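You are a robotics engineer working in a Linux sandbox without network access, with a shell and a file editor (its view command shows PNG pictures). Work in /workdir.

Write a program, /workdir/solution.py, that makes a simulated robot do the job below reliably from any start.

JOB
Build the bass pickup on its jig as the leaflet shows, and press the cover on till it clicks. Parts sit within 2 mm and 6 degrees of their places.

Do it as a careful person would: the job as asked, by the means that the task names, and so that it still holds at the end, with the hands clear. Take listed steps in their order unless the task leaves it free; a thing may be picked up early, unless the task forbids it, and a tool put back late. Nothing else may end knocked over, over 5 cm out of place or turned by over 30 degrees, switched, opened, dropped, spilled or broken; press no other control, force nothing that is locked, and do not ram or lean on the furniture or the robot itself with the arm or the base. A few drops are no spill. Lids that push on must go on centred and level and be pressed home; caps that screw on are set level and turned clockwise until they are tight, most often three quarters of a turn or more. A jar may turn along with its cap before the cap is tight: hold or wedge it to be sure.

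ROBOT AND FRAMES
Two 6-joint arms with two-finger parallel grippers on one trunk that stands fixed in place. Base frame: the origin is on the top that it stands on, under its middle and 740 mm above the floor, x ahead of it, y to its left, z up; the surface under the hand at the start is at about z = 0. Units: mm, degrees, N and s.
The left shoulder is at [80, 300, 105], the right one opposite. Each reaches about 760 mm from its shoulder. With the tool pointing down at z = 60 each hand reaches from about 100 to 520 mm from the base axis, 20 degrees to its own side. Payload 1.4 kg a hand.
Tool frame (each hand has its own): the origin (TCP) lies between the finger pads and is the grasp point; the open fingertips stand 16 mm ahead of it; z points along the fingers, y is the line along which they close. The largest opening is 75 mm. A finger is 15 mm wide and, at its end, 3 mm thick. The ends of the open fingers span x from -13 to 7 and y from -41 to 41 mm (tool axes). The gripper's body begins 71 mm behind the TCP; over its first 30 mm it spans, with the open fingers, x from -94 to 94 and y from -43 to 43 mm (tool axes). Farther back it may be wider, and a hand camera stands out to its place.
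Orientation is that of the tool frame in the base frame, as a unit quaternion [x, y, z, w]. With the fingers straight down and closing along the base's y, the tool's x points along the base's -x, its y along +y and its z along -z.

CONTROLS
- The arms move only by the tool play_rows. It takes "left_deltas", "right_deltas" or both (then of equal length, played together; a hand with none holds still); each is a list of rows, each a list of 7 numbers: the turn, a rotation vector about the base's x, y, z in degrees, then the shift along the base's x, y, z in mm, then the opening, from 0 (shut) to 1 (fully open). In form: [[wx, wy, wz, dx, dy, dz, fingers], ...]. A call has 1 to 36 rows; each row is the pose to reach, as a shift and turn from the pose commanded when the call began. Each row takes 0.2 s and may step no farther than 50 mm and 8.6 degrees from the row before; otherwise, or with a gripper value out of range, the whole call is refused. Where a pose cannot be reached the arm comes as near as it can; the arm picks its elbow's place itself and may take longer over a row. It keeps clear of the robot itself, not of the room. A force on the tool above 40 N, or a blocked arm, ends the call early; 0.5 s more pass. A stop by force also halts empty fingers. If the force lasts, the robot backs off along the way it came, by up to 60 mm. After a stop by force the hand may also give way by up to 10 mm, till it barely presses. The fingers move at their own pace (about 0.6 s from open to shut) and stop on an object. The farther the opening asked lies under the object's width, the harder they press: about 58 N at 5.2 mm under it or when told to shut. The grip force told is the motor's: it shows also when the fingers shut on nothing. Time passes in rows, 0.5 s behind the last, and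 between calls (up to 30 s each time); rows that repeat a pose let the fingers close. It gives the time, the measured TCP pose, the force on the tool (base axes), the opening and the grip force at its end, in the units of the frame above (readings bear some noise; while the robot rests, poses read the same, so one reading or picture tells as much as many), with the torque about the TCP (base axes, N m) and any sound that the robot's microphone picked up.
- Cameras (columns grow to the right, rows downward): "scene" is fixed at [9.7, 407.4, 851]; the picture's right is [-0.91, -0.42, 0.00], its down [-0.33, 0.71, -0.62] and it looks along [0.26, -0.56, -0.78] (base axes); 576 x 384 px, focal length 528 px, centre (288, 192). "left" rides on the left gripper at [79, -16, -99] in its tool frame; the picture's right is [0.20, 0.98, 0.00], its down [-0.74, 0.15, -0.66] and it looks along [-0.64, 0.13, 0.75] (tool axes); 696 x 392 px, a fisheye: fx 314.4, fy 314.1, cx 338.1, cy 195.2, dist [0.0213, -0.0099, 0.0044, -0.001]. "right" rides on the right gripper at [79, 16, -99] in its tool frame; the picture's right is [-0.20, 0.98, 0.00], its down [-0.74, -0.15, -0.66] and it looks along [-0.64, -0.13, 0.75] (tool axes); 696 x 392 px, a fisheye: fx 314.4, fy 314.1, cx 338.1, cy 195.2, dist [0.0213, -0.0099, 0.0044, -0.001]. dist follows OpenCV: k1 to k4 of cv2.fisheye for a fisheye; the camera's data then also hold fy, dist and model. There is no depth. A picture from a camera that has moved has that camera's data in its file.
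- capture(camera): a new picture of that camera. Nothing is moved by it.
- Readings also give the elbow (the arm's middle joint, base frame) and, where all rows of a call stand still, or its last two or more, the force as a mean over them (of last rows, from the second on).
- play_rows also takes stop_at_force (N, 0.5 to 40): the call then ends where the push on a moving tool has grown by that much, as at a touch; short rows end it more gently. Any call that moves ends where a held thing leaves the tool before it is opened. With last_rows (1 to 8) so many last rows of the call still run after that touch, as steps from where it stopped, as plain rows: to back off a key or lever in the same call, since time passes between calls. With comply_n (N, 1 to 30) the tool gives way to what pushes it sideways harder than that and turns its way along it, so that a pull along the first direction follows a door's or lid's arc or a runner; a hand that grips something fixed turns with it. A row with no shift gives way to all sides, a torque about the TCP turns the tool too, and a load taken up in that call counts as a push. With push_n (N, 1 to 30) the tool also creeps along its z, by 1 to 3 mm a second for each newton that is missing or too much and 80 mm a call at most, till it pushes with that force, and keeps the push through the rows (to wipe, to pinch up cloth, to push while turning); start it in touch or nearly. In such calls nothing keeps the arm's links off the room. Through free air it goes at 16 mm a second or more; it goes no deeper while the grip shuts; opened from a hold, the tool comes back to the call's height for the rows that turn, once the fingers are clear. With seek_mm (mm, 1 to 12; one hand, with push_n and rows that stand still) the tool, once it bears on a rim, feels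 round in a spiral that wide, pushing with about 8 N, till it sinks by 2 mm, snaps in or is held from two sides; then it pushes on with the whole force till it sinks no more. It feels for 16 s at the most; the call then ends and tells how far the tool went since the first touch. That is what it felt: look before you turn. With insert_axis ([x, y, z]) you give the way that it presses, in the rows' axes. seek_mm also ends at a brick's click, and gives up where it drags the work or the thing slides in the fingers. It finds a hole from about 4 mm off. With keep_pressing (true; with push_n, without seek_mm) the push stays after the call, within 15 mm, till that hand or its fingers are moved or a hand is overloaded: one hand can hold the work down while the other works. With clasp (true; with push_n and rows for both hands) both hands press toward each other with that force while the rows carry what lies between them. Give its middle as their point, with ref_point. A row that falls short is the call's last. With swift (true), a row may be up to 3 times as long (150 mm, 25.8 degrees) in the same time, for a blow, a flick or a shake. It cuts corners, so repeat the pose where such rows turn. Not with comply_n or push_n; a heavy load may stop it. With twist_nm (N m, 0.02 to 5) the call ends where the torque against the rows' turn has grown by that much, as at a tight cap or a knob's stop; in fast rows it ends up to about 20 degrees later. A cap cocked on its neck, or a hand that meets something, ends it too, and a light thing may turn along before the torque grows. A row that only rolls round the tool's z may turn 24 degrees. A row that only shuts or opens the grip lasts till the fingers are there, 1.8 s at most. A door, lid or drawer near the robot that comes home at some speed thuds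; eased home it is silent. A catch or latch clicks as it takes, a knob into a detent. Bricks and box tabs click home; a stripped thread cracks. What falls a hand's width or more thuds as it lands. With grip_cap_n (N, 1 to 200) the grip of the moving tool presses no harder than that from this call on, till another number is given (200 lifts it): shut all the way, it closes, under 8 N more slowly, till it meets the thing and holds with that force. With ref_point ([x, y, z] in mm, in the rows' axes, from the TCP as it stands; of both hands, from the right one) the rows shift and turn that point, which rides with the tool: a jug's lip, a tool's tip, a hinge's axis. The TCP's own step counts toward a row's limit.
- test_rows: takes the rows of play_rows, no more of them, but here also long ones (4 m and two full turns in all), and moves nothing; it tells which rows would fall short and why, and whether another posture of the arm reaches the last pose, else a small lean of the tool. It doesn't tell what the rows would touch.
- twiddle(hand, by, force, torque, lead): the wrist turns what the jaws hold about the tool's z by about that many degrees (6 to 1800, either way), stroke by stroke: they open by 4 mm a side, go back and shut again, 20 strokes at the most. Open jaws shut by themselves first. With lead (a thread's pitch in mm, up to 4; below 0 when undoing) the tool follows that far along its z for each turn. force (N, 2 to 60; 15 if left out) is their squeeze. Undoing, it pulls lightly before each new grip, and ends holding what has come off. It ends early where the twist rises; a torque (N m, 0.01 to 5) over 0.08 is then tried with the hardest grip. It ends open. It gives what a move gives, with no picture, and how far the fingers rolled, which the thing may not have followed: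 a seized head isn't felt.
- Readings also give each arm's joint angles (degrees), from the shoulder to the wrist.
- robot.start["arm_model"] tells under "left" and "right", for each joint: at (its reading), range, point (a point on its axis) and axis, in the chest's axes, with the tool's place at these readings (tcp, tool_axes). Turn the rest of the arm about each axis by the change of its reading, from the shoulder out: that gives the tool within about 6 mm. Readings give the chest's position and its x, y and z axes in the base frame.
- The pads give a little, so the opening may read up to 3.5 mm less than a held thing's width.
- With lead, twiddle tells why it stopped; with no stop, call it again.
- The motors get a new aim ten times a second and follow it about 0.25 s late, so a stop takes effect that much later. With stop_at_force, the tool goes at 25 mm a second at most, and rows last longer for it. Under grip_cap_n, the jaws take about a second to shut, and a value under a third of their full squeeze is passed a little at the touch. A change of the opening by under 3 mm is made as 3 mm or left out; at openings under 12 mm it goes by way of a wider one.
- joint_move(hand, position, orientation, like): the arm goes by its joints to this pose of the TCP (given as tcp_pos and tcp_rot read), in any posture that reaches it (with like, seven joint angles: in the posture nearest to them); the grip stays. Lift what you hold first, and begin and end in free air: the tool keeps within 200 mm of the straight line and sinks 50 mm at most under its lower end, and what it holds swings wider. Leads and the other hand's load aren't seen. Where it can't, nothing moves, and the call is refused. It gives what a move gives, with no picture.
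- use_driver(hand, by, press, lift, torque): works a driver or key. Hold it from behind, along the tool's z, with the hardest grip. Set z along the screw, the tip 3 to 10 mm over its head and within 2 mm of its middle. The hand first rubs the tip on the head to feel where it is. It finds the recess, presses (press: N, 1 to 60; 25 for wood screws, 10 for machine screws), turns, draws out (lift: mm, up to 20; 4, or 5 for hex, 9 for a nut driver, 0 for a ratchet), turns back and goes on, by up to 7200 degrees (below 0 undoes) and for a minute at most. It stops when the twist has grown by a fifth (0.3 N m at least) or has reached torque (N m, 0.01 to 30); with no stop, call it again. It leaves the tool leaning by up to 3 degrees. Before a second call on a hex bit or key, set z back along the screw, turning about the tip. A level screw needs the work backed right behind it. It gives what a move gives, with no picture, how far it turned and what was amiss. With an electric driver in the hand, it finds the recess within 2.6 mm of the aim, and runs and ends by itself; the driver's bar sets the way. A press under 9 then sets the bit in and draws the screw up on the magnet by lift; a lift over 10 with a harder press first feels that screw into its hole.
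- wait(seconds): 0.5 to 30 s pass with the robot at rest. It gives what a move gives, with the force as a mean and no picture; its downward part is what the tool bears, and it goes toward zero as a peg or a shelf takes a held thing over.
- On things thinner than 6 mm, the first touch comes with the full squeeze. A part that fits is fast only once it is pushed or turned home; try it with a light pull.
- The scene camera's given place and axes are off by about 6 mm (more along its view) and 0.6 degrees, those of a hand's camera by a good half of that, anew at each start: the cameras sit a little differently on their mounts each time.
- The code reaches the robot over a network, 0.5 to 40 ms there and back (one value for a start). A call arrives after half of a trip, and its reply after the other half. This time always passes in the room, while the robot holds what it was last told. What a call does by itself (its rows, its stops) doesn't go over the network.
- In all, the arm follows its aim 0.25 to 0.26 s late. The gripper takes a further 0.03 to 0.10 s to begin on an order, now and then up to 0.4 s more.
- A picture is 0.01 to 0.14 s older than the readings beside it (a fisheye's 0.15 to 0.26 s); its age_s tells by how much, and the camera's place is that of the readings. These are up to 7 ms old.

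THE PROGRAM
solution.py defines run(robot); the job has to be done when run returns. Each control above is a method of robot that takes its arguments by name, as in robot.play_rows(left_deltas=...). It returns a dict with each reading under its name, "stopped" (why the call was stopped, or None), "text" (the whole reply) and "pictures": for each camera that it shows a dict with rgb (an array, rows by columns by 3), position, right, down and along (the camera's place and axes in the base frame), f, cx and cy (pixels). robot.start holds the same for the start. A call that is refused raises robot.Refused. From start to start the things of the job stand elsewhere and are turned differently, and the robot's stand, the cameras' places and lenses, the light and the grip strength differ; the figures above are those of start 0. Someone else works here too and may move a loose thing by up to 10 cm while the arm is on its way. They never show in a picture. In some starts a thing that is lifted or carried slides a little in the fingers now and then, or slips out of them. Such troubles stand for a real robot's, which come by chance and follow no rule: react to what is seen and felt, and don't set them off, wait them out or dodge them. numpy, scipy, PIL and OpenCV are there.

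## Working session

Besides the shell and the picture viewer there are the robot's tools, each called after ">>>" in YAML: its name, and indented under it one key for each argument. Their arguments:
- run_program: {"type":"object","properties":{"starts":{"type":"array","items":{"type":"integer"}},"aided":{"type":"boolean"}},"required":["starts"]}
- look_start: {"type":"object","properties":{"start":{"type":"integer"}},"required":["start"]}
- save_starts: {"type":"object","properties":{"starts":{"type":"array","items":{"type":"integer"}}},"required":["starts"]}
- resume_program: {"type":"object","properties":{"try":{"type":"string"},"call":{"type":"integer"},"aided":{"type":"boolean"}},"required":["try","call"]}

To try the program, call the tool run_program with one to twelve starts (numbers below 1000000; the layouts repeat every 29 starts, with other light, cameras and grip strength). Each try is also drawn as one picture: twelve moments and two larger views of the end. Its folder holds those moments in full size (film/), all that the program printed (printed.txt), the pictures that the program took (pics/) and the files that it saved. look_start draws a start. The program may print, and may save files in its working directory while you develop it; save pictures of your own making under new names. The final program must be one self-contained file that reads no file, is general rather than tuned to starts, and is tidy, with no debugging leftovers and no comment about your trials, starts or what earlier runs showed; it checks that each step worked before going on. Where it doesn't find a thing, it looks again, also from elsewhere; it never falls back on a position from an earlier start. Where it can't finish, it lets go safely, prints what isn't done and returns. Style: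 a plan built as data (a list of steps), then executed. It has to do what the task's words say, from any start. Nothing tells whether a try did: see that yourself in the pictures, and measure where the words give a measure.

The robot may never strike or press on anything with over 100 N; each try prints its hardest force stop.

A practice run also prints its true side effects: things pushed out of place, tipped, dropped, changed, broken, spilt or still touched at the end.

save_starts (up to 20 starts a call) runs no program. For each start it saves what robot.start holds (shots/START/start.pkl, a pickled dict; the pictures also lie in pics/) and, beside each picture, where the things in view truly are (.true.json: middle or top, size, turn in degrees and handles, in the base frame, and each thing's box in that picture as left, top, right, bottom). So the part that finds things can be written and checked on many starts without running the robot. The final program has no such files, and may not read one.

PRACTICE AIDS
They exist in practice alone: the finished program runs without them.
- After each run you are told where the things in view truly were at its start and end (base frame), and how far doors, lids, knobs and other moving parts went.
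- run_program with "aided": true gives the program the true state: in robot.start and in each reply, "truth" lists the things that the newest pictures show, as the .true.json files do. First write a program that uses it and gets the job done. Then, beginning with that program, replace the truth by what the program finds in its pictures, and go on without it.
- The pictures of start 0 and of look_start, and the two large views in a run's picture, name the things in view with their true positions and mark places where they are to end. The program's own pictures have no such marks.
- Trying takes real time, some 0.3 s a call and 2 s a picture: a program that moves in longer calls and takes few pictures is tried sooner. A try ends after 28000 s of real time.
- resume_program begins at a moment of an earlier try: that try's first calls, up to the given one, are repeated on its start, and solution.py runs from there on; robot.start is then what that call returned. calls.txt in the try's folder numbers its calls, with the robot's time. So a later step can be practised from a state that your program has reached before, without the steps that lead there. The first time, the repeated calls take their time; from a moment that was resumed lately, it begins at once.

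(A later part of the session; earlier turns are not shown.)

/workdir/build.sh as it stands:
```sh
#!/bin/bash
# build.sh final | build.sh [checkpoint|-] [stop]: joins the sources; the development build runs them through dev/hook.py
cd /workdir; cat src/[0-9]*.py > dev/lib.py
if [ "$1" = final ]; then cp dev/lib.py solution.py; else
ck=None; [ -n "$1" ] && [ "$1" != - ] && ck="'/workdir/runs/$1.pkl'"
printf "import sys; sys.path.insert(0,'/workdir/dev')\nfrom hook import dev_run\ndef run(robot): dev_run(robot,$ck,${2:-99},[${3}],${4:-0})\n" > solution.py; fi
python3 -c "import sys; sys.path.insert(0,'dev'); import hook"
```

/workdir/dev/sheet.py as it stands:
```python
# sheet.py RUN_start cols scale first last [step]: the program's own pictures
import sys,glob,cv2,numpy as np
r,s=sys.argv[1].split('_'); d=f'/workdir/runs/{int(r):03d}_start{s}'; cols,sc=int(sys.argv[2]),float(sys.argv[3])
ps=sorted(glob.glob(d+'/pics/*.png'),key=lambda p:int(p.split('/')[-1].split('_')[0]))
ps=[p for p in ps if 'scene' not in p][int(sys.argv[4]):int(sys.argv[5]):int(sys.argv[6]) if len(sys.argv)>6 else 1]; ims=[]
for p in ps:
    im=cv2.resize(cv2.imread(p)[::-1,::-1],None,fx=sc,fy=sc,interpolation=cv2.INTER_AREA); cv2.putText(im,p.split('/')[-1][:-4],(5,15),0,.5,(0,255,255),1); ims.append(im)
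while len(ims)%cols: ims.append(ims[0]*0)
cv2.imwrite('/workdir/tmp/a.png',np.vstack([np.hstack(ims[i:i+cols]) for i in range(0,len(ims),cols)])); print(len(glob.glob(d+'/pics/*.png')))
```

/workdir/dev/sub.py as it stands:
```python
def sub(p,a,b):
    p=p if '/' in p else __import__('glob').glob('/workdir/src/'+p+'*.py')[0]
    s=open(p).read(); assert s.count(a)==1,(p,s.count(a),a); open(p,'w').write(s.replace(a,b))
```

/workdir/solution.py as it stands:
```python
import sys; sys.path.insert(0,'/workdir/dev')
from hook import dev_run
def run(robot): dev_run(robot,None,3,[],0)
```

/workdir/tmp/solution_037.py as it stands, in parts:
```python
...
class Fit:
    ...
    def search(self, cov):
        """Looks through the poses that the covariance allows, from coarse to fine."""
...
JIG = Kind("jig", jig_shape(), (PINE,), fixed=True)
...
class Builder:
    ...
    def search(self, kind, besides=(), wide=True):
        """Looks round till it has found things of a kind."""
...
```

```bash
cd /workdir && python3 - <<'E'
import sys; sys.path.insert(0,'/workdir/dev')
from sub import sub
sub('70','''        self.work["jig"] = self.search(JIG)[0]
''','''        self.work["jig"] = self.search(JIG)[0]
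        self.clue = self.work["jig"].middle
''')
sub('70','''# where something was last taken or lost''','''# where a search begins: where something was last taken or lost''')
E
awk 'length>120{print FILENAME": "FNR}' src/*.py; ./build.sh final; diff tmp/solution_037.py solution.py
```

```text
349c349,350
<         self.clipped = cv2.blur(light[..., 0], (3, 3)) > .93
---
>         level = cv2.blur(light[..., 0], (3, 3))
>         self.clipped = level > .93 * max(np.percentile(level, 99.9), .72)    # a camera may saturate below full white
1118c1119,1120
<                 levels = {self.floor(on_plane(rays, eye, level + mid).mean(0)) for level in (0, 9, 17)}
---
>                 feet = [flat(*on_plane(rays, eye, level + mid).mean(0), 0, angle) for level in (0, 9, 17)]
>                 levels = {self.floor(apply(foot, (0, aside, 0))) for foot in feet for aside in (-5, 5)}
1120c1122,1123
<                 yield flat(*on_plane(rays, eye, z + mid).mean(0), z), .05, rise
---
>                 for shown in (mid, height - 3) if z else (mid,):    # against wood, only its top may stand out
>                     yield flat(*on_plane(rays, eye, z + shown).mean(0), z), .05, rise
1563c1566
<         self.clue = np.zeros(3)           # where something was last taken or lost
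---
>         self.clue = np.zeros(3)           # where a search begins: where something was last taken or lost
1887a1891
>         self.clue = self.work["jig"].middle
```

>>> run_program:
  starts: [172,173,174,175,176,177,178,179,180,181,186,196]

```text
start 172: the program ran to its end; ended at 682 s after 587 calls; force stops 0; side effects: none; picture: runs/040_start172/film.png
truly, at the start (base frame, mm): brass base plate middle [273.0, 91.0, 24.0], turned -21.0 degrees; alnico bar middle [358.0, 135.0, 18.0], turned -90.0 degrees; wound coil middle [142.0, -105.0, 6.0], turned 158.0 degrees; wound coil middle [469.0, -212.0, 6.0], turned -83.0 degrees; pole piece middle [310.0, -158.0, 11.0], turned 116.0 degrees; pole piece middle [232.0, -27.0, 11.0], turned -86.0 degrees; pole piece middle [354.0, -182.0, 11.0], turned -160.0 degrees; pole piece middle [291.0, -74.0, 20.0], turned -124.0 degrees; pole piece middle [447.0, 27.0, 11.0], turned 143.0 degrees; pole piece middle [155.0, -13.0, 11.0], turned 136.0 degrees; pole piece middle [213.0, -55.0, 11.0], turned 108.0 degrees; pole piece middle [402.0, -145.0, 11.0], turned -81.0 degrees; pickup cover middle [444.0, 232.0, 11.0], turned -149.0 degrees; knurled post nut middle [398.0, -385.0, 5.0], turned 90.0 degrees; knurled post nut middle [458.0, -385.0, 5.0], turned 90.0 degrees; brass saddle middle [318.0, -385.0, 8.0], turned -79.0 degrees
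truly, at the end (base frame, mm): brass base plate middle [328.0, -50.0, 29.0], turned -90.0 degrees; wound coil middle [313.0, -51.0, 35.0], turned -90.0 degrees; pole piece middle [313.0, -60.0, 34.0], turned 97.0 degrees; pole piece middle [313.0, -41.0, 34.0], turned -101.0 degrees; pole piece middle [343.0, -60.0, 34.0], turned -154.0 degrees; pole piece middle [313.0, -22.0, 34.0], turned -120.0 degrees; pole piece middle [343.0, -41.0, 34.0], turned 123.0 degrees; pole piece middle [343.0, -22.0, 34.0], turned 122.0 degrees; pole piece middle [313.0, -79.0, 34.0], turned 80.0 degrees; pole piece middle [343.0, -79.0, 34.0], turned -66.0 degrees; pickup cover middle [328.0, -50.0, 33.0], turned 90.0 degrees; brass saddle middle [258.0, -445.0, 8.0], turned -84.0 degrees; brass saddle middle [258.0, -385.0, 8.0], turned -99.0 degrees; brass saddle middle [318.0, -445.0, 8.0], turned -94.0 degrees; brass saddle middle [318.0, -385.0, 8.0], turned -79.0 degrees; knurled post nut middle [398.0, -385.0, 5.0], turned 90.0 degrees
The pickup is built and its cover has clicked.

start 173: the program ran to its end; ended at 663 s after 570 calls; force stops 0; side effects: none; picture: runs/040_start173/film.png
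truly, at the start (base frame, mm): brass base plate middle [398.0, 49.0, 15.0], turned -176.0 degrees; alnico bar middle [358.0, 135.0, 18.0], turned -90.0 degrees; wound coil middle [189.0, -129.0, 6.0], turned -34.0 degrees; wound coil middle [198.0, -32.0, 6.0], turned 3.0 degrees; pole piece middle [504.0, -140.0, 11.0], turned -86.0 degrees; pole piece middle [410.0, -149.0, 11.0], turned 25.0 degrees; pole piece middle [443.0, -54.0, 11.0], turned -26.0 degrees; pole piece middle [227.0, -72.0, 11.0], turned 100.0 degrees; pole piece middle [474.0, -197.0, 11.0], turned 97.0 degrees; pole piece middle [400.0, -225.0, 11.0], turned -32.0 degrees; pole piece middle [361.0, -166.0, 11.0], turned -57.0 degrees; pole piece middle [119.0, -139.0, 11.0], turned -56.0 degrees; pickup cover middle [128.0, 83.0, 11.0], turned -98.0 degrees; knurled post nut middle [398.0, -385.0, 5.0], turned 90.0 degrees; knurled post nut middle [458.0, -385.0, 5.0], turned 90.0 degrees; brass saddle middle [318.0, -385.0, 8.0], turned -79.0 degrees
truly, at the end (base frame, mm): brass base plate middle [328.0, -50.0, 29.0], turned 90.0 degrees; alnico bar middle [328.0, -51.0, 26.0], turned -90.0 degrees; wound coil middle [313.0, -50.0, 35.0], turned 90.0 degrees; wound coil middle [343.0, -50.0, 35.0], turned 90.0 degrees; pole piece middle [313.0, -41.0, 34.0], turned 37.0 degrees; pole piece middle [343.0, -60.0, 34.0], turned -90.0 degrees; pole piece middle [343.0, -41.0, 34.0], turned 86.0 degrees; pole piece middle [313.0, -79.0, 34.0], turned 78.0 degrees; pole piece middle [343.0, -79.0, 34.0], turned -34.0 degrees; pole piece middle [313.0, -60.0, 34.0], turned -79.0 degrees; pickup cover middle [328.0, -50.0, 33.0], turned -90.0 degrees; brass saddle middle [258.0, -445.0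, 8.0], turned -84.0 degrees; brass saddle middle [258.0, -385.0, 8.0], turned -99.0 degrees; brass saddle middle [318.0, -445.0, 8.0], turned -94.0 degrees; brass saddle middle [318.0, -385.0, 8.0], turned -79.0 degrees; knurled post nut middle [398.0, -385.0, 5.0], turned 90.0 degrees
The pickup is built and its cover has clicked.

start 174: the program ran to its end; ended at 735 s after 608 calls; force stops 0; side effects: none; picture: runs/040_start174/film.png
truly, at the start (base frame, mm): brass base plate middle [246.0, 12.0, 15.0], turned -169.0 degrees; alnico bar middle [358.0, 151.0, 18.0], turned -91.0 degrees; wound coil middle [107.0, -56.0, 6.0], turned -55.0 degrees; wound coil middle [172.0, -227.0, 6.0], turned 179.0 degrees; pole piece middle [346.0, -345.0, 11.0], turned -29.0 degrees; pole piece middle [490.0, -22.0, 11.0], turned 120.0 degrees; pole piece middle [292.0, -137.0, 11.0], turned 124.0 degrees; pole piece middle [405.0, -265.0, 11.0], turned 37.0 degrees; pole piece middle [448.0, -141.0, 11.0], turned 33.0 degrees; pole piece middle [475.0, 72.0, 11.0], turned -123.0 degrees; pole piece middle [394.0, -106.0, 11.0], turned 8.0 degrees; pole piece middle [360.0, -68.0, 20.0], turned 128.0 degrees; pickup cover middle [483.0, 166.0, 11.0], turned -74.0 degrees; knurled post nut middle [398.0, -385.0, 5.0], turned 90.0 degrees; knurled post nut middle [458.0, -385.0, 5.0], turned 90.0 degrees; brass saddle middle [318.0, -385.0, 8.0], turned -79.0 degrees
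truly, at the end (base frame, mm): brass base plate middle [328.0, -50.0, 29.0], turned -90.0 degrees; wound coil middle [342.0, -50.0, 35.0], turned -90.0 degrees; wound coil middle [312.0, -50.0, 35.0], turned -90.0 degrees; pole piece middle [312.0, -22.0, 34.0], turned 23.0 degrees; pole piece middle [342.0, -22.0, 34.0], turned 142.0 degrees; pole piece middle [343.0, -60.0, 34.0], turned 128.0 degrees; pole piece middle [312.0, -41.0, 34.0], turned 85.0 degrees; pole piece middle [312.0, -79.0, 34.0], turned 58.0 degrees; pole piece middle [313.0, -60.0, 34.0], turned -140.0 degrees; pole piece middle [343.0, -79.0, 34.0], turned 12.0 degrees; pole piece middle [343.0, -41.0, 34.0], turned 128.0 degrees; pickup cover middle [328.0, -50.0, 33.0], turned -90.0 degrees; brass saddle middle [258.0, -445.0, 8.0], turned -84.0 degrees; brass saddle middle [258.0, -385.0, 8.0], turned -99.0 degrees; brass saddle middle [318.0, -445.0, 8.0], turned -94.0 degrees; brass saddle middle [318.0, -385.0, 8.0], turned -79.0 degrees
The pickup is built and its cover has clicked.

start 175: the program ran to its end; ended at 729 s after 634 calls; force stops 0; side effects: none; picture: runs/040_start175/film.png
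truly, at the start (base frame, mm): brass base plate middle [210.0, -174.0, 19.0], turned -84.0 degrees; alnico bar middle [358.0, 35.0, 18.0], turned -90.0 degrees; wound coil middle [185.0, -193.0, 6.0], turned -4.0 degrees; wound coil middle [414.0, -186.0, 6.0], turned 156.0 degrees; pole piece middle [389.0, -362.0, 11.0], turned 153.0 degrees; pole piece middle [457.0, -71.0, 11.0], turned 144.0 degrees; pole piece middle [420.0, -21.0, 11.0], turned 159.0 degrees; pole piece middle [354.0, -257.0, 11.0], turned 114.0 degrees; pole piece middle [385.0, -236.0, 11.0], turned -27.0 degrees; pole piece middle [276.0, -228.0, 11.0], turned -128.0 degrees; pole piece middle [342.0, -322.0, 11.0], turned -151.0 degrees; pole piece middle [268.0, -194.0, 11.0], turned -6.0 degrees; pickup cover middle [302.0, 157.0, 11.0], turned 22.0 degrees; knurled post nut middle [398.0, -485.0, 5.0], turned 90.0 degrees; knurled post nut middle [458.0, -485.0, 5.0], turned 90.0 degrees; brass saddle middle [318.0, -485.0, 8.0], turned -79.0 degrees
truly, at the end (base frame, mm): brass base plate middle [328.0, -150.0, 29.0], turned -90.0 degrees; wound coil middle [313.0, -150.0, 35.0], turned -90.0 degrees; pole piece middle [343.0, -179.0, 34.0], turned -167.0 degrees; pole piece middle [343.0, -121.0, 34.0], turned 67.0 degrees; pole piece middle [343.0, -140.0, 34.0], turned 64.0 degrees; pole piece middle [312.0, -179.0, 34.0], turned 141.0 degrees; pole piece middle [313.0, -159.0, 34.0], turned -12.0 degrees; pole piece middle [313.0, -140.0, 34.0], turned -109.0 degrees; pole piece middle [343.0, -159.0, 34.0], turned -126.0 degrees; pole piece middle [313.0, -121.0, 34.0], turned -24.0 degrees; pickup cover middle [328.0, -150.0, 33.0], turned -90.0 degrees; brass saddle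 middle [258.0, -485.0, 8.0], turned -99.0 degrees; brass saddle middle [258.0, -545.0, 8.0], turned -84.0 degrees; brass saddle middle [318.0, -485.0, 8.0], turned -79.0 degrees; brass saddle middle [318.0, -545.0, 8.0], turned -94.0 degrees; knurled post nut middle [398.0, -485.0, 5.0], turned 90.0 degrees
Trying again: the right arm stopped (stopped in row 7 (right hand): the held thing left the tool; the commanded pose is now the measured one).
The pickup is built and its cover has clicked.

start 176: the program ran to its end; ended at 695 s after 581 calls; force stops 0; side effects: none; picture: runs/040_start176/film.png
truly, at the start (base frame, mm): brass base plate middle [179.0, 120.0, 19.0], turned 45.0 degrees; alnico bar middle [285.0, 197.0, 8.0], turned -81.0 degrees; wound coil middle [335.0, -4.0, 6.0], turned 95.0 degrees; wound coil middle [452.0, -30.0, 6.0], turned 79.0 degrees; pole piece middle [141.0, -57.0, 11.0], turned 94.0 degrees; pole piece middle [66.0, -79.0, 11.0], turned -144.0 degrees; pole piece middle [431.0, -295.0, 11.0], turned 164.0 degrees; pole piece middle [414.0, 56.0, 11.0], turned 173.0 degrees; pole piece middle [396.0, -276.0, 11.0], turned 176.0 degrees; pole piece middle [468.0, -151.0, 11.0], turned -56.0 degrees; pole piece middle [411.0, 10.0, 11.0], turned -145.0 degrees; pole piece middle [383.0, -157.0, 11.0], turned -1.0 degrees; pickup cover middle [373.0, 255.0, 11.0], turned 70.0 degrees; knurled post nut middle [408.0, -335.0, 5.0], turned 90.0 degrees; knurled post nut middle [348.0, -335.0, 5.0], turned 90.0 degrees; bridge bar middle [388.0, -395.0, 5.0], turned -90.0 degrees
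truly, at the end (base frame, mm): brass base plate middle [278.0, 0.0, 29.0], turned 90.0 degrees; wound coil middle [263.0, 0.0, 35.0], turned 90.0 degrees; wound coil middle [293.0, 0.0, 35.0], turned 90.0 degrees; pole piece middle [263.0, -28.0, 34.0], turned 80.0 degrees; pole piece middle [293.0, -10.0, 34.0], turned -135.0 degrees; pole piece middle [293.0, 28.0, 34.0], turned -169.0 degrees; pole piece middle [263.0, 10.0, 34.0], turned 176.0 degrees; pole piece middle [293.0, 9.0, 34.0], turned -139.0 degrees; pole piece middle [293.0, -29.0, 34.0], turned -109.0 degrees; pole piece middle [263.0, -9.0, 34.0], turned 154.0 degrees; pole piece middle [263.0, 29.0, 34.0], turned 41.0 degrees; pickup cover middle [278.0, 0.0, 33.0], turned 90.0 degrees; brass saddle middle [208.0, -395.0, 8.0], turned -84.0 degrees; brass saddle middle [268.0, -395.0, 8.0], turned -94.0 degrees; brass saddle middle [208.0, -335.0, 8.0], turned -99.0 degrees; brass saddle middle [268.0, -335.0, 8.0], turned -79.0 degrees
Trying again: the cover isn't where it was.
The pickup is built and its cover has clicked.

start 177: the program ran to its end; ended at 1846 s after 1575 calls; force stops 0; side effects: none; picture: runs/040_start177/film.png
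truly, at the start (base frame, mm): brass base plate middle [215.0, 24.0, 9.0], turned 99.0 degrees; alnico bar middle [358.0, 235.0, 18.0], turned -90.0 degrees; wound coil middle [164.0, -171.0, 6.0], turned 55.0 degrees; wound coil middle [382.0, -147.0, 6.0], turned 113.0 degrees; pole piece middle [428.0, -49.0, 11.0], turned -61.0 degrees; pole piece middle [469.0, -196.0, 11.0], turned -49.0 degrees; pole piece middle [230.0, 141.0, 11.0], turned 121.0 degrees; pole piece middle [360.0, 155.0, 11.0], turned 42.0 degrees; pole piece middle [514.0, -95.0, 11.0], turned 54.0 degrees; pole piece middle [401.0, 22.0, 11.0], turned -26.0 degrees; pole piece middle [107.0, -17.0, 11.0], turned 74.0 degrees; pole piece middle [440.0, -109.0, 11.0], turned -63.0 degrees; pickup cover middle [459.0, 111.0, 11.0], turned 70.0 degrees; knurled post nut middle [398.0, -285.0, 5.0], turned 90.0 degrees; knurled post nut middle [458.0, -285.0, 5.0], turned 90.0 degrees; bridge bar middle [438.0, -345.0, 5.0], turned -90.0 degrees
truly, at the end (base frame, mm): brass base plate middle [328.0, 50.0, 29.0], turned 90.0 degrees; alnico bar middle [328.0, 50.0, 26.0], turned -90.0 degrees; wound coil middle [343.0, 49.0, 35.0], turned 90.0 degrees; wound coil middle [313.0, 50.0, 35.0], turned 90.0 degrees; pole piece middle [208.0, -8.0, 11.0], turned -33.0 degrees; pole piece middle [469.0, -196.0, 11.0], turned -49.0 degrees; pole piece middle [230.0, 141.0, 11.0], turned 121.0 degrees; pole piece middle [360.0, 155.0, 11.0], turned 42.0 degrees; pole piece middle [514.0, -95.0, 11.0], turned 54.0 degrees; pole piece middle [107.0, -17.0, 11.0], turned 74.0 degrees; pole piece middle [440.0, -109.0, 11.0], turned -63.0 degrees; pickup cover middle [459.0, 111.0, 11.0], turned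 70.0 degrees; brass saddle middle [258.0, -345.0, 8.0], turned -84.0 degrees; brass saddle middle [318.0, -345.0, 8.0], turned -94.0 degrees; brass saddle middle [258.0, -285.0, 8.0], turned -99.0 degrees; brass saddle middle [318.0, -285.0, 8.0], turned -79.0 degrees
solution.py:849: RuntimeWarning: overflow encountered in multiply
  self.depth = cv2.distanceTransform(1 - (self.bare | self.covered), cv2.DIST_L2, 5) * self.CELL
Trying again: the pole piece isn't where it was.
Trying again: the fingers have missed the pole piece.
Trying again: the coil isn't where it was.
Trying again: the pole piece 1 doesn't sit right.
Trying again: the pole piece doesn't go in.
Trying again: the pole piece doesn't go in.
Trying again: the fingers have missed the pole piece.
Trying again: the pole piece doesn't go in.
Trying again: the pole piece doesn't go in.
Trying again: the pole piece doesn't go in.
Trying again: the pole piece doesn't go in.
Trying again: the pole piece doesn't go in.
Trying again: the pole piece doesn't go in.
Trying again: the pole piece doesn't go in.
Trying again: the pole piece isn't where it was.
Stopped, as it didn't work in several attempts. Not done: put in pole piece 1; put in pole piece 2; put in pole piece 3; put in pole piece 4; put in pole piece 5; put in pole piece 6; put in pole piece 7; put in pole piece 8; set the cover on; press the cover till it clicks; take the hands clear.

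start 178: the program ran to its end; ended at 767 s after 641 calls; force stops 0; side effects: none; picture: runs/040_start178/film.png
truly, at the start (base frame, mm): brass base plate middle [435.0, 204.0, 9.0], turned -35.0 degrees; alnico bar middle [358.0, 135.0, 18.0], turned -90.0 degrees; wound coil middle [180.0, -7.0, 6.0], turned 143.0 degrees; wound coil middle [148.0, -92.0, 6.0], turned -21.0 degrees; pole piece middle [300.0, -2.0, 20.0], turned -44.0 degrees; pole piece middle [374.0, -253.0, 11.0], turned -55.0 degrees; pole piece middle [555.0, -262.0, 11.0], turned 10.0 degrees; pole piece middle [479.0, -1.0, 11.0], turned -131.0 degrees; pole piece middle [397.0, -78.0, 11.0], turned -46.0 degrees; pole piece middle [435.0, -175.0, 11.0], turned -7.0 degrees; pole piece middle [225.0, -281.0, 11.0], turned 83.0 degrees; pole piece middle [481.0, -272.0, 11.0], turned 97.0 degrees; pickup cover middle [455.0, 77.0, 11.0], turned 160.0 degrees; knurled post nut middle [398.0, -385.0, 5.0], turned 90.0 degrees; knurled post nut middle [458.0, -385.0, 5.0], turned 90.0 degrees; brass saddle middle [318.0, -385.0, 8.0], turned -79.0 degrees
truly, at the end (base frame, mm): brass base plate middle [328.0, -50.0, 29.0], turned -90.0 degrees; wound coil middle [343.0, -50.0, 35.0], turned 90.0 degrees; pole piece middle [313.0, -79.0, 34.0], turned -55.0 degrees; pole piece middle [343.0, -22.0, 34.0], turned -23.0 degrees; pole piece middle [343.0, -79.0, 34.0], turned 74.0 degrees; pole piece middle [313.0, -41.0, 34.0], turned -117.0 degrees; pole piece middle [313.0, -60.0, 34.0], turned -37.0 degrees; pole piece middle [313.0, -22.0, 34.0], turned 31.0 degrees; pole piece middle [343.0, -41.0, 34.0], turned 88.0 degrees; pole piece middle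 [343.0, -60.0, 34.0], turned 106.0 degrees; pickup cover middle [328.0, -50.0, 33.0], turned 89.0 degrees; brass saddle middle [258.0, -445.0, 8.0], turned -84.0 degrees; brass saddle middle [258.0, -385.0, 8.0], turned -99.0 degrees; brass saddle middle [318.0, -445.0, 8.0], turned -94.0 degrees; brass saddle middle [318.0, -385.0, 8.0], turned -79.0 degrees; knurled post nut middle [398.0, -385.0, 5.0], turned 90.0 degrees
The pickup is built and its cover has clicked.

start 179: the program ran to its end; ended at 754 s after 633 calls; force stops 0; side effects: none; picture: runs/040_start179/film.png
truly, at the start (base frame, mm): brass base plate middle [191.0, -44.0, 9.0], turned -74.0 degrees; alnico bar middle [358.0, 235.0, 18.0], turned -90.0 degrees; wound coil middle [90.0, -47.0, 6.0], turned 90.0 degrees; wound coil middle [441.0, -128.0, 6.0], turned 59.0 degrees; pole piece middle [497.0, 165.0, 11.0], turned -129.0 degrees; pole piece middle [242.0, 146.0, 11.0], turned -58.0 degrees; pole piece middle [399.0, 112.0, 11.0], turned -57.0 degrees; pole piece middle [415.0, 215.0, 11.0], turned -88.0 degrees; pole piece middle [302.0, -8.0, 20.0], turned 162.0 degrees; pole piece middle [297.0, 30.0, 20.0], turned 80.0 degrees; pole piece middle [115.0, -167.0, 11.0], turned 133.0 degrees; pole piece middle [318.0, -247.0, 11.0], turned -61.0 degrees; pickup cover middle [434.0, 6.0, 11.0], turned 117.0 degrees; knurled post nut middle [398.0, -285.0, 5.0], turned 90.0 degrees; knurled post nut middle [458.0, -285.0, 5.0], turned 90.0 degrees; bridge bar middle [438.0, -345.0, 5.0], turned -90.0 degrees
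truly, at the end (base frame, mm): brass base plate middle [328.0, 50.0, 29.0], turned -90.0 degrees; pole piece middle [343.0, 41.0, 34.0], turned -90.0 degrees; pole piece middle [313.0, 79.0, 34.0], turned -70.0 degrees; pole piece middle [313.0, 60.0, 34.0], turned -68.0 degrees; pole piece middle [343.0, 22.0, 34.0], turned -131.0 degrees; pole piece middle [313.0, 22.0, 34.0], turned 155.0 degrees; pole piece middle [313.0, 40.0, 34.0], turned 80.0 degrees; pole piece middle [343.0, 78.0, 34.0], turned -94.0 degrees; pole piece middle [343.0, 59.0, 34.0], turned -95.0 degrees; pickup cover middle [328.0, 50.0, 33.0], turned 90.0 degrees; brass saddle middle [258.0, -345.0, 8.0], turned -84.0 degrees; brass saddle middle [318.0, -345.0, 8.0], turned -94.0 degrees; brass saddle middle [258.0, -285.0, 8.0], turned -99.0 degrees; brass saddle middle [318.0, -285.0, 8.0], turned -79.0 degrees; red bass body middle [383.0, -624.0, 32.0], turned -90.0 degrees; knurled post nut middle [398.0, -285.0, 5.0], turned 90.0 degrees
Trying again: the coil isn't where it was.
The pickup is built and its cover has clicked.

start 180: the program ran to its end; ended at 763 s after 606 calls; force stops 0; side effects: none; picture: runs/040_start180/film.png
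truly, at the start (base frame, mm): brass base plate middle [362.0, 190.0, 9.0], turned -92.0 degrees; alnico bar middle [290.0, 186.0, 8.0], turned -91.0 degrees; wound coil middle [183.0, -51.0, 6.0], turned 10.0 degrees; wound coil middle [364.0, -237.0, 6.0], turned 95.0 degrees; pole piece middle [113.0, 0.0, 11.0], turned -41.0 degrees; pole piece middle [198.0, -9.0, 11.0], turned -22.0 degrees; pole piece middle [219.0, 99.0, 11.0], turned 63.0 degrees; pole piece middle [308.0, -154.0, 11.0], turned -90.0 degrees; pole piece middle [462.0, -253.0, 11.0], turned -60.0 degrees; pole piece middle [157.0, 60.0, 11.0], turned 38.0 degrees; pole piece middle [415.0, -235.0, 11.0], turned -83.0 degrees; pole piece middle [252.0, 56.0, 20.0], turned 43.0 degrees; pickup cover middle [395.0, 15.0, 11.0], turned -37.0 degrees; knurled post nut middle [408.0, -335.0, 5.0], turned 90.0 degrees; knurled post nut middle [348.0, -335.0, 5.0], turned 90.0 degrees; bridge bar middle [388.0, -395.0, 5.0], turned -90.0 degrees
truly, at the end (base frame, mm): brass base plate middle [278.0, 0.0, 29.0], turned -90.0 degrees; alnico bar middle [278.0, 0.0, 26.0], turned 90.0 degrees; wound coil middle [263.0, 0.0, 35.0], turned 90.0 degrees; wound coil middle [293.0, 0.0, 35.0], turned 90.0 degrees; pole piece middle [293.0, -10.0, 34.0], turned -30.0 degrees; pole piece middle [263.0, -29.0, 34.0], turned -23.0 degrees; pole piece middle [263.0, 10.0, 34.0], turned 58.0 degrees; pole piece middle [293.0, -29.0, 34.0], turned -79.0 degrees; pole piece middle [263.0, 28.0, 34.0], turned 49.0 degrees; pole piece middle [263.0, -10.0, 34.0], turned 36.0 degrees; pickup cover middle [278.0, 0.0, 33.0], turned -90.0 degrees; brass saddle middle [208.0, -395.0, 8.0], turned -84.0 degrees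; brass saddle middle [268.0, -395.0, 8.0], turned -94.0 degrees; brass saddle middle [208.0, -335.0, 8.0], turned -99.0 degrees; brass saddle middle [268.0, -335.0, 8.0], turned -79.0 degrees; knurled post nut middle [348.0, -335.0, 5.0], turned 90.0 degrees
The pickup is built and its cover has clicked.

start 181: the program ran to its end; ended at 689 s after 595 calls; force stops 0; side effects: none; picture: runs/040_start181/film.png
truly, at the start (base frame, mm): brass base plate middle [218.0, 79.0, 19.0], turned -31.0 degrees; alnico bar middle [334.0, 46.0, 8.0], turned -82.0 degrees; wound coil middle [419.0, -305.0, 6.0], turned 13.0 degrees; wound coil middle [172.0, -98.0, 6.0], turned -32.0 degrees; pole piece middle [213.0, -225.0, 11.0], turned -97.0 degrees; pole piece middle [417.0, -35.0, 11.0], turned 1.0 degrees; pole piece middle [466.0, -103.0, 11.0], turned -36.0 degrees; pole piece middle [256.0, -121.0, 11.0], turned -178.0 degrees; pole piece middle [302.0, -161.0, 20.0], turned -69.0 degrees; pole piece middle [254.0, -175.0, 11.0], turned -72.0 degrees; pole piece middle [335.0, -455.0, 11.0], turned 170.0 degrees; pole piece middle [437.0, -162.0, 11.0], turned 155.0 degrees; pickup cover middle [406.0, 141.0, 11.0], turned 102.0 degrees; knurled post nut middle [398.0, -485.0, 5.0], turned 90.0 degrees; knurled post nut middle [458.0, -485.0, 5.0], turned 90.0 degrees; brass saddle middle [318.0, -485.0, 8.0], turned -79.0 degrees
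truly, at the end (base frame, mm): brass base plate middle [328.0, -150.0, 29.0], turned -90.0 degrees; pole piece middle [312.0, -178.0, 34.0], turned -95.0 degrees; pole piece middle [343.0, -141.0, 34.0], turned -4.0 degrees; pole piece middle [343.0, -160.0, 34.0], turned -67.0 degrees; pole piece middle [313.0, -122.0, 34.0], turned -174.0 degrees; pole piece middle [312.0, -160.0, 34.0], turned -70.0 degrees; pole piece middle [313.0, -141.0, 34.0], turned -73.0 degrees; pole piece middle [343.0, -122.0, 34.0], turned -139.0 degrees; pole piece middle [343.0, -179.0, 34.0], turned 173.0 degrees; pickup cover middle [328.0, -150.0, 33.0], turned 90.0 degrees; brass saddle middle [258.0, -485.0, 8.0], turned -99.0 degrees; brass saddle middle [258.0, -545.0, 8.0], turned -84.0 degrees; brass saddle middle [318.0, -485.0, 8.0], turned -79.0 degrees; brass saddle middle [318.0, -545.0, 8.0], turned -94.0 degrees; knurled post nut middle [398.0, -485.0, 5.0], turned 90.0 degrees; bridge bar middle [438.0, -545.0, 5.0], turned -90.0 degrees
The pickup is built and its cover has clicked.

start 186: the program ran to its end; ended at 900 s after 813 calls; force stops 0; side effects: none; picture: runs/040_start186/film.png
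truly, at the start (base frame, mm): brass base plate middle [249.0, 471.0, 21.0], turned -111.0 degrees; alnico bar middle [358.0, 485.0, 18.0], turned -90.0 degrees; wound coil middle [468.0, 226.0, 6.0], turned -9.0 degrees; wound coil middle [422.0, 328.0, 6.0], turned 114.0 degrees; pole piece middle [214.0, 368.0, 11.0], turned 118.0 degrees; pole piece middle [234.0, 239.0, 11.0], turned -2.0 degrees; pole piece middle [334.0, 406.0, 11.0], turned -11.0 degrees; pole piece middle [427.0, 406.0, 11.0], turned -95.0 degrees; pole piece middle [238.0, 274.0, 11.0], turned 174.0 degrees; pole piece middle [185.0, 223.0, 11.0], turned 127.0 degrees; pole piece middle [544.0, 67.0, 11.0], turned -88.0 degrees; pole piece middle [459.0, 169.0, 11.0], turned -78.0 degrees; pickup cover middle [441.0, 508.0, 11.0], turned -94.0 degrees; red bass body middle [383.0, -374.0, 32.0], turned -90.0 degrees; bridge bar middle [438.0, -95.0, 5.0], turned -90.0 degrees; pickup leaflet middle [642.0, 315.0, 133.0], turned -90.0 degrees
truly, at the end (base frame, mm): brass base plate middle [328.0, 300.0, 29.0], turned -90.0 degrees; wound coil middle [343.0, 300.0, 35.0], turned 90.0 degrees; wound coil middle [313.0, 300.0, 35.0], turned -90.0 degrees; pole piece middle [343.0, 309.0, 34.0], turned 101.0 degrees; pole piece middle [313.0, 291.0, 34.0], turned 12.0 degrees; pole piece middle [313.0, 329.0, 34.0], turned -26.0 degrees; pole piece middle [343.0, 328.0, 34.0], turned -102.0 degrees; pole piece middle [313.0, 310.0, 34.0], turned -177.0 degrees; pole piece middle [313.0, 271.0, 34.0], turned 101.0 degrees; pole piece middle [343.0, 272.0, 34.0], turned 1.0 degrees; pole piece middle [343.0, 290.0, 34.0], turned -74.0 degrees; pickup cover middle [328.0, 300.0, 33.0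], turned -90.0 degrees; red bass body middle [383.0, -374.0, 32.0], turned -90.0 degrees; brass saddle middle [318.0, -95.0, 8.0], turned -94.0 degrees
Trying again: the pole piece doesn't go in.
The pickup is built and its cover has clicked.

start 196: the program ran to its end; ended at 811 s after 709 calls; force stops 0; side effects: none; picture: runs/040_start196/film.png
truly, at the start (base frame, mm): brass base plate middle [173.0, 26.0, 9.0], turned -176.0 degrees; alnico bar middle [337.0, 249.0, 8.0], turned -101.0 degrees; wound coil middle [359.0, -125.0, 6.0], turned 108.0 degrees; wound coil middle [462.0, 13.0, 6.0], turned -173.0 degrees; pole piece middle [267.0, 70.0, 11.0], turned -105.0 degrees; pole piece middle [283.0, -243.0, 11.0], turned 54.0 degrees; pole piece middle [124.0, -138.0, 11.0], turned -164.0 degrees; pole piece middle [515.0, -159.0, 11.0], turned 24.0 degrees; pole piece middle [427.0, -60.0, 11.0], turned 164.0 degrees; pole piece middle [362.0, 38.0, 20.0], turned -175.0 degrees; pickup cover middle [456.0, 138.0, 11.0], turned -112.0 degrees; knurled post nut middle [398.0, -285.0, 5.0], turned 90.0 degrees; knurled post nut middle [458.0, -285.0, 5.0], turned 90.0 degrees; bridge bar middle [438.0, -345.0, 5.0], turned -90.0 degrees; brass saddle middle [318.0, -285.0, 8.0], turned -79.0 degrees; brass saddle middle [318.0, -345.0, 8.0], turned -94.0 degrees
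truly, at the end (base frame, mm): brass base plate middle [328.0, 50.0, 29.0], turned 90.0 degrees; wound coil middle [313.0, 50.0, 35.0], turned 90.0 degrees; wound coil middle [342.0, 50.0, 35.0], turned 90.0 degrees; pole piece middle [343.0, 79.0, 34.0], turned -90.0 degrees; pole piece middle [313.0, 79.0, 34.0], turned 97.0 degrees; pole piece middle [313.0, 22.0, 34.0], turned -173.0 degrees; pole piece middle [342.0, 22.0, 34.0], turned 58.0 degrees; pole piece middle [343.0, 60.0, 34.0], turned -18.0 degrees; pole piece middle [313.0, 41.0, 34.0], turned 12.0 degrees; pole piece middle [342.0, 41.0, 34.0], turned 176.0 degrees; pole piece middle [313.0, 60.0, 34.0], turned 175.0 degrees; pickup cover middle [328.0, 50.0, 33.0], turned -90.0 degrees; brass saddle middle [258.0, -345.0, 8.0], turned -84.0 degrees; brass saddle middle [318.0, -345.0, 8.0], turned -94.0 degrees; brass saddle middle [258.0, -285.0, 8.0], turned -99.0 degrees; brass saddle middle [318.0, -285.0, 8.0], turned -79.0 degrees
Trying again: the left arm stopped (stopped in row 4 (left hand): the held thing left the tool; the commanded pose is now the measured one).
The pickup is built and its cover has clicked.
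```

```bash
cd /workdir && ls runs/040_start177/pics/*.png | wc -l && python3 dev/sheet.py 40_177 5 .44 2 92 3
```

```text
220
220
```

View /workdir/tmp/a.png

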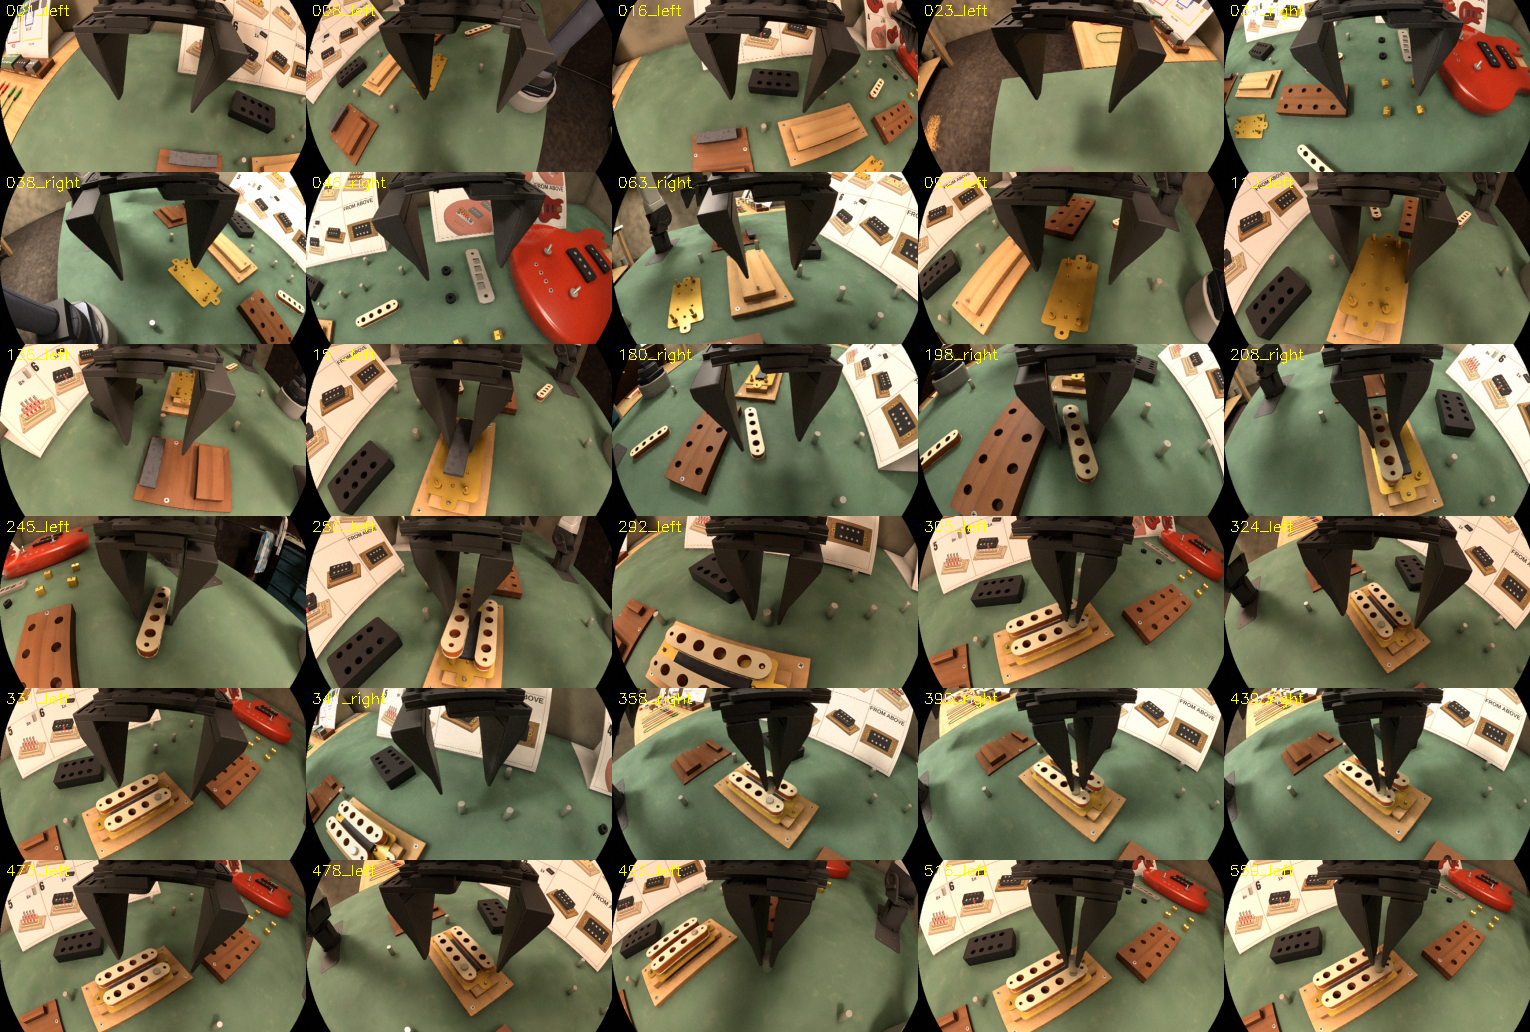

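```bash
cd /workdir; ls; ls src dev; wc -l src/*; cat build.sh
```

```text
build.sh
dev
pics
runs
shots
solution.py
src
src_020
src_029
src_030
src_034
src_037
start0
tmp
dev:
__pycache__
ba.py
ba2.py
crop.py
ends.py
ex.py
fing.py
geo.py
gm.py
hook.py
hs.py
kin.py
lib.py
logs.py
models.py
mont.py
pd.py
pg.py
pl.py
precover.py
ps.py
ps2.py
pv.py
pw.py
rep.py
replay.py
resurvey.py
sh.py
sheet.py
shp.py
st.py
sub.py
viz.py
xp.py

src:
10_geometry.py
20_shapes.py
30_pictures.py
40_filter.py
50_bench.py
60_hand.py
70_builder.py
  123 src/10_geometry.py
  209 src/20_shapes.py
  203 src/30_pictures.py
  189 src/40_filter.py
  494 src/50_bench.py
  181 src/60_hand.py
  598 src/70_builder.py
 1997 total
#!/bin/bash
# build.sh final | build.sh [checkpoint|-] [stop]: joins the sources; the development build runs them through dev/hook.py
cd /workdir; cat src/[0-9]*.py > dev/lib.py
if [ "$1" = final ]; then cp dev/lib.py solution.py; else
ck=None; [ -n "$1" ] && [ "$1" != - ] && ck="'/workdir/runs/$1.pkl'"
printf "import sys; sys.path.insert(0,'/workdir/dev')\nfrom hook import dev_run\ndef run(robot): dev_run(robot,$ck,${2:-99},[${3}],${4:-0})\n" > solution.py; fi
python3 -c "import sys; sys.path.insert(0,'dev'); import hook"
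```

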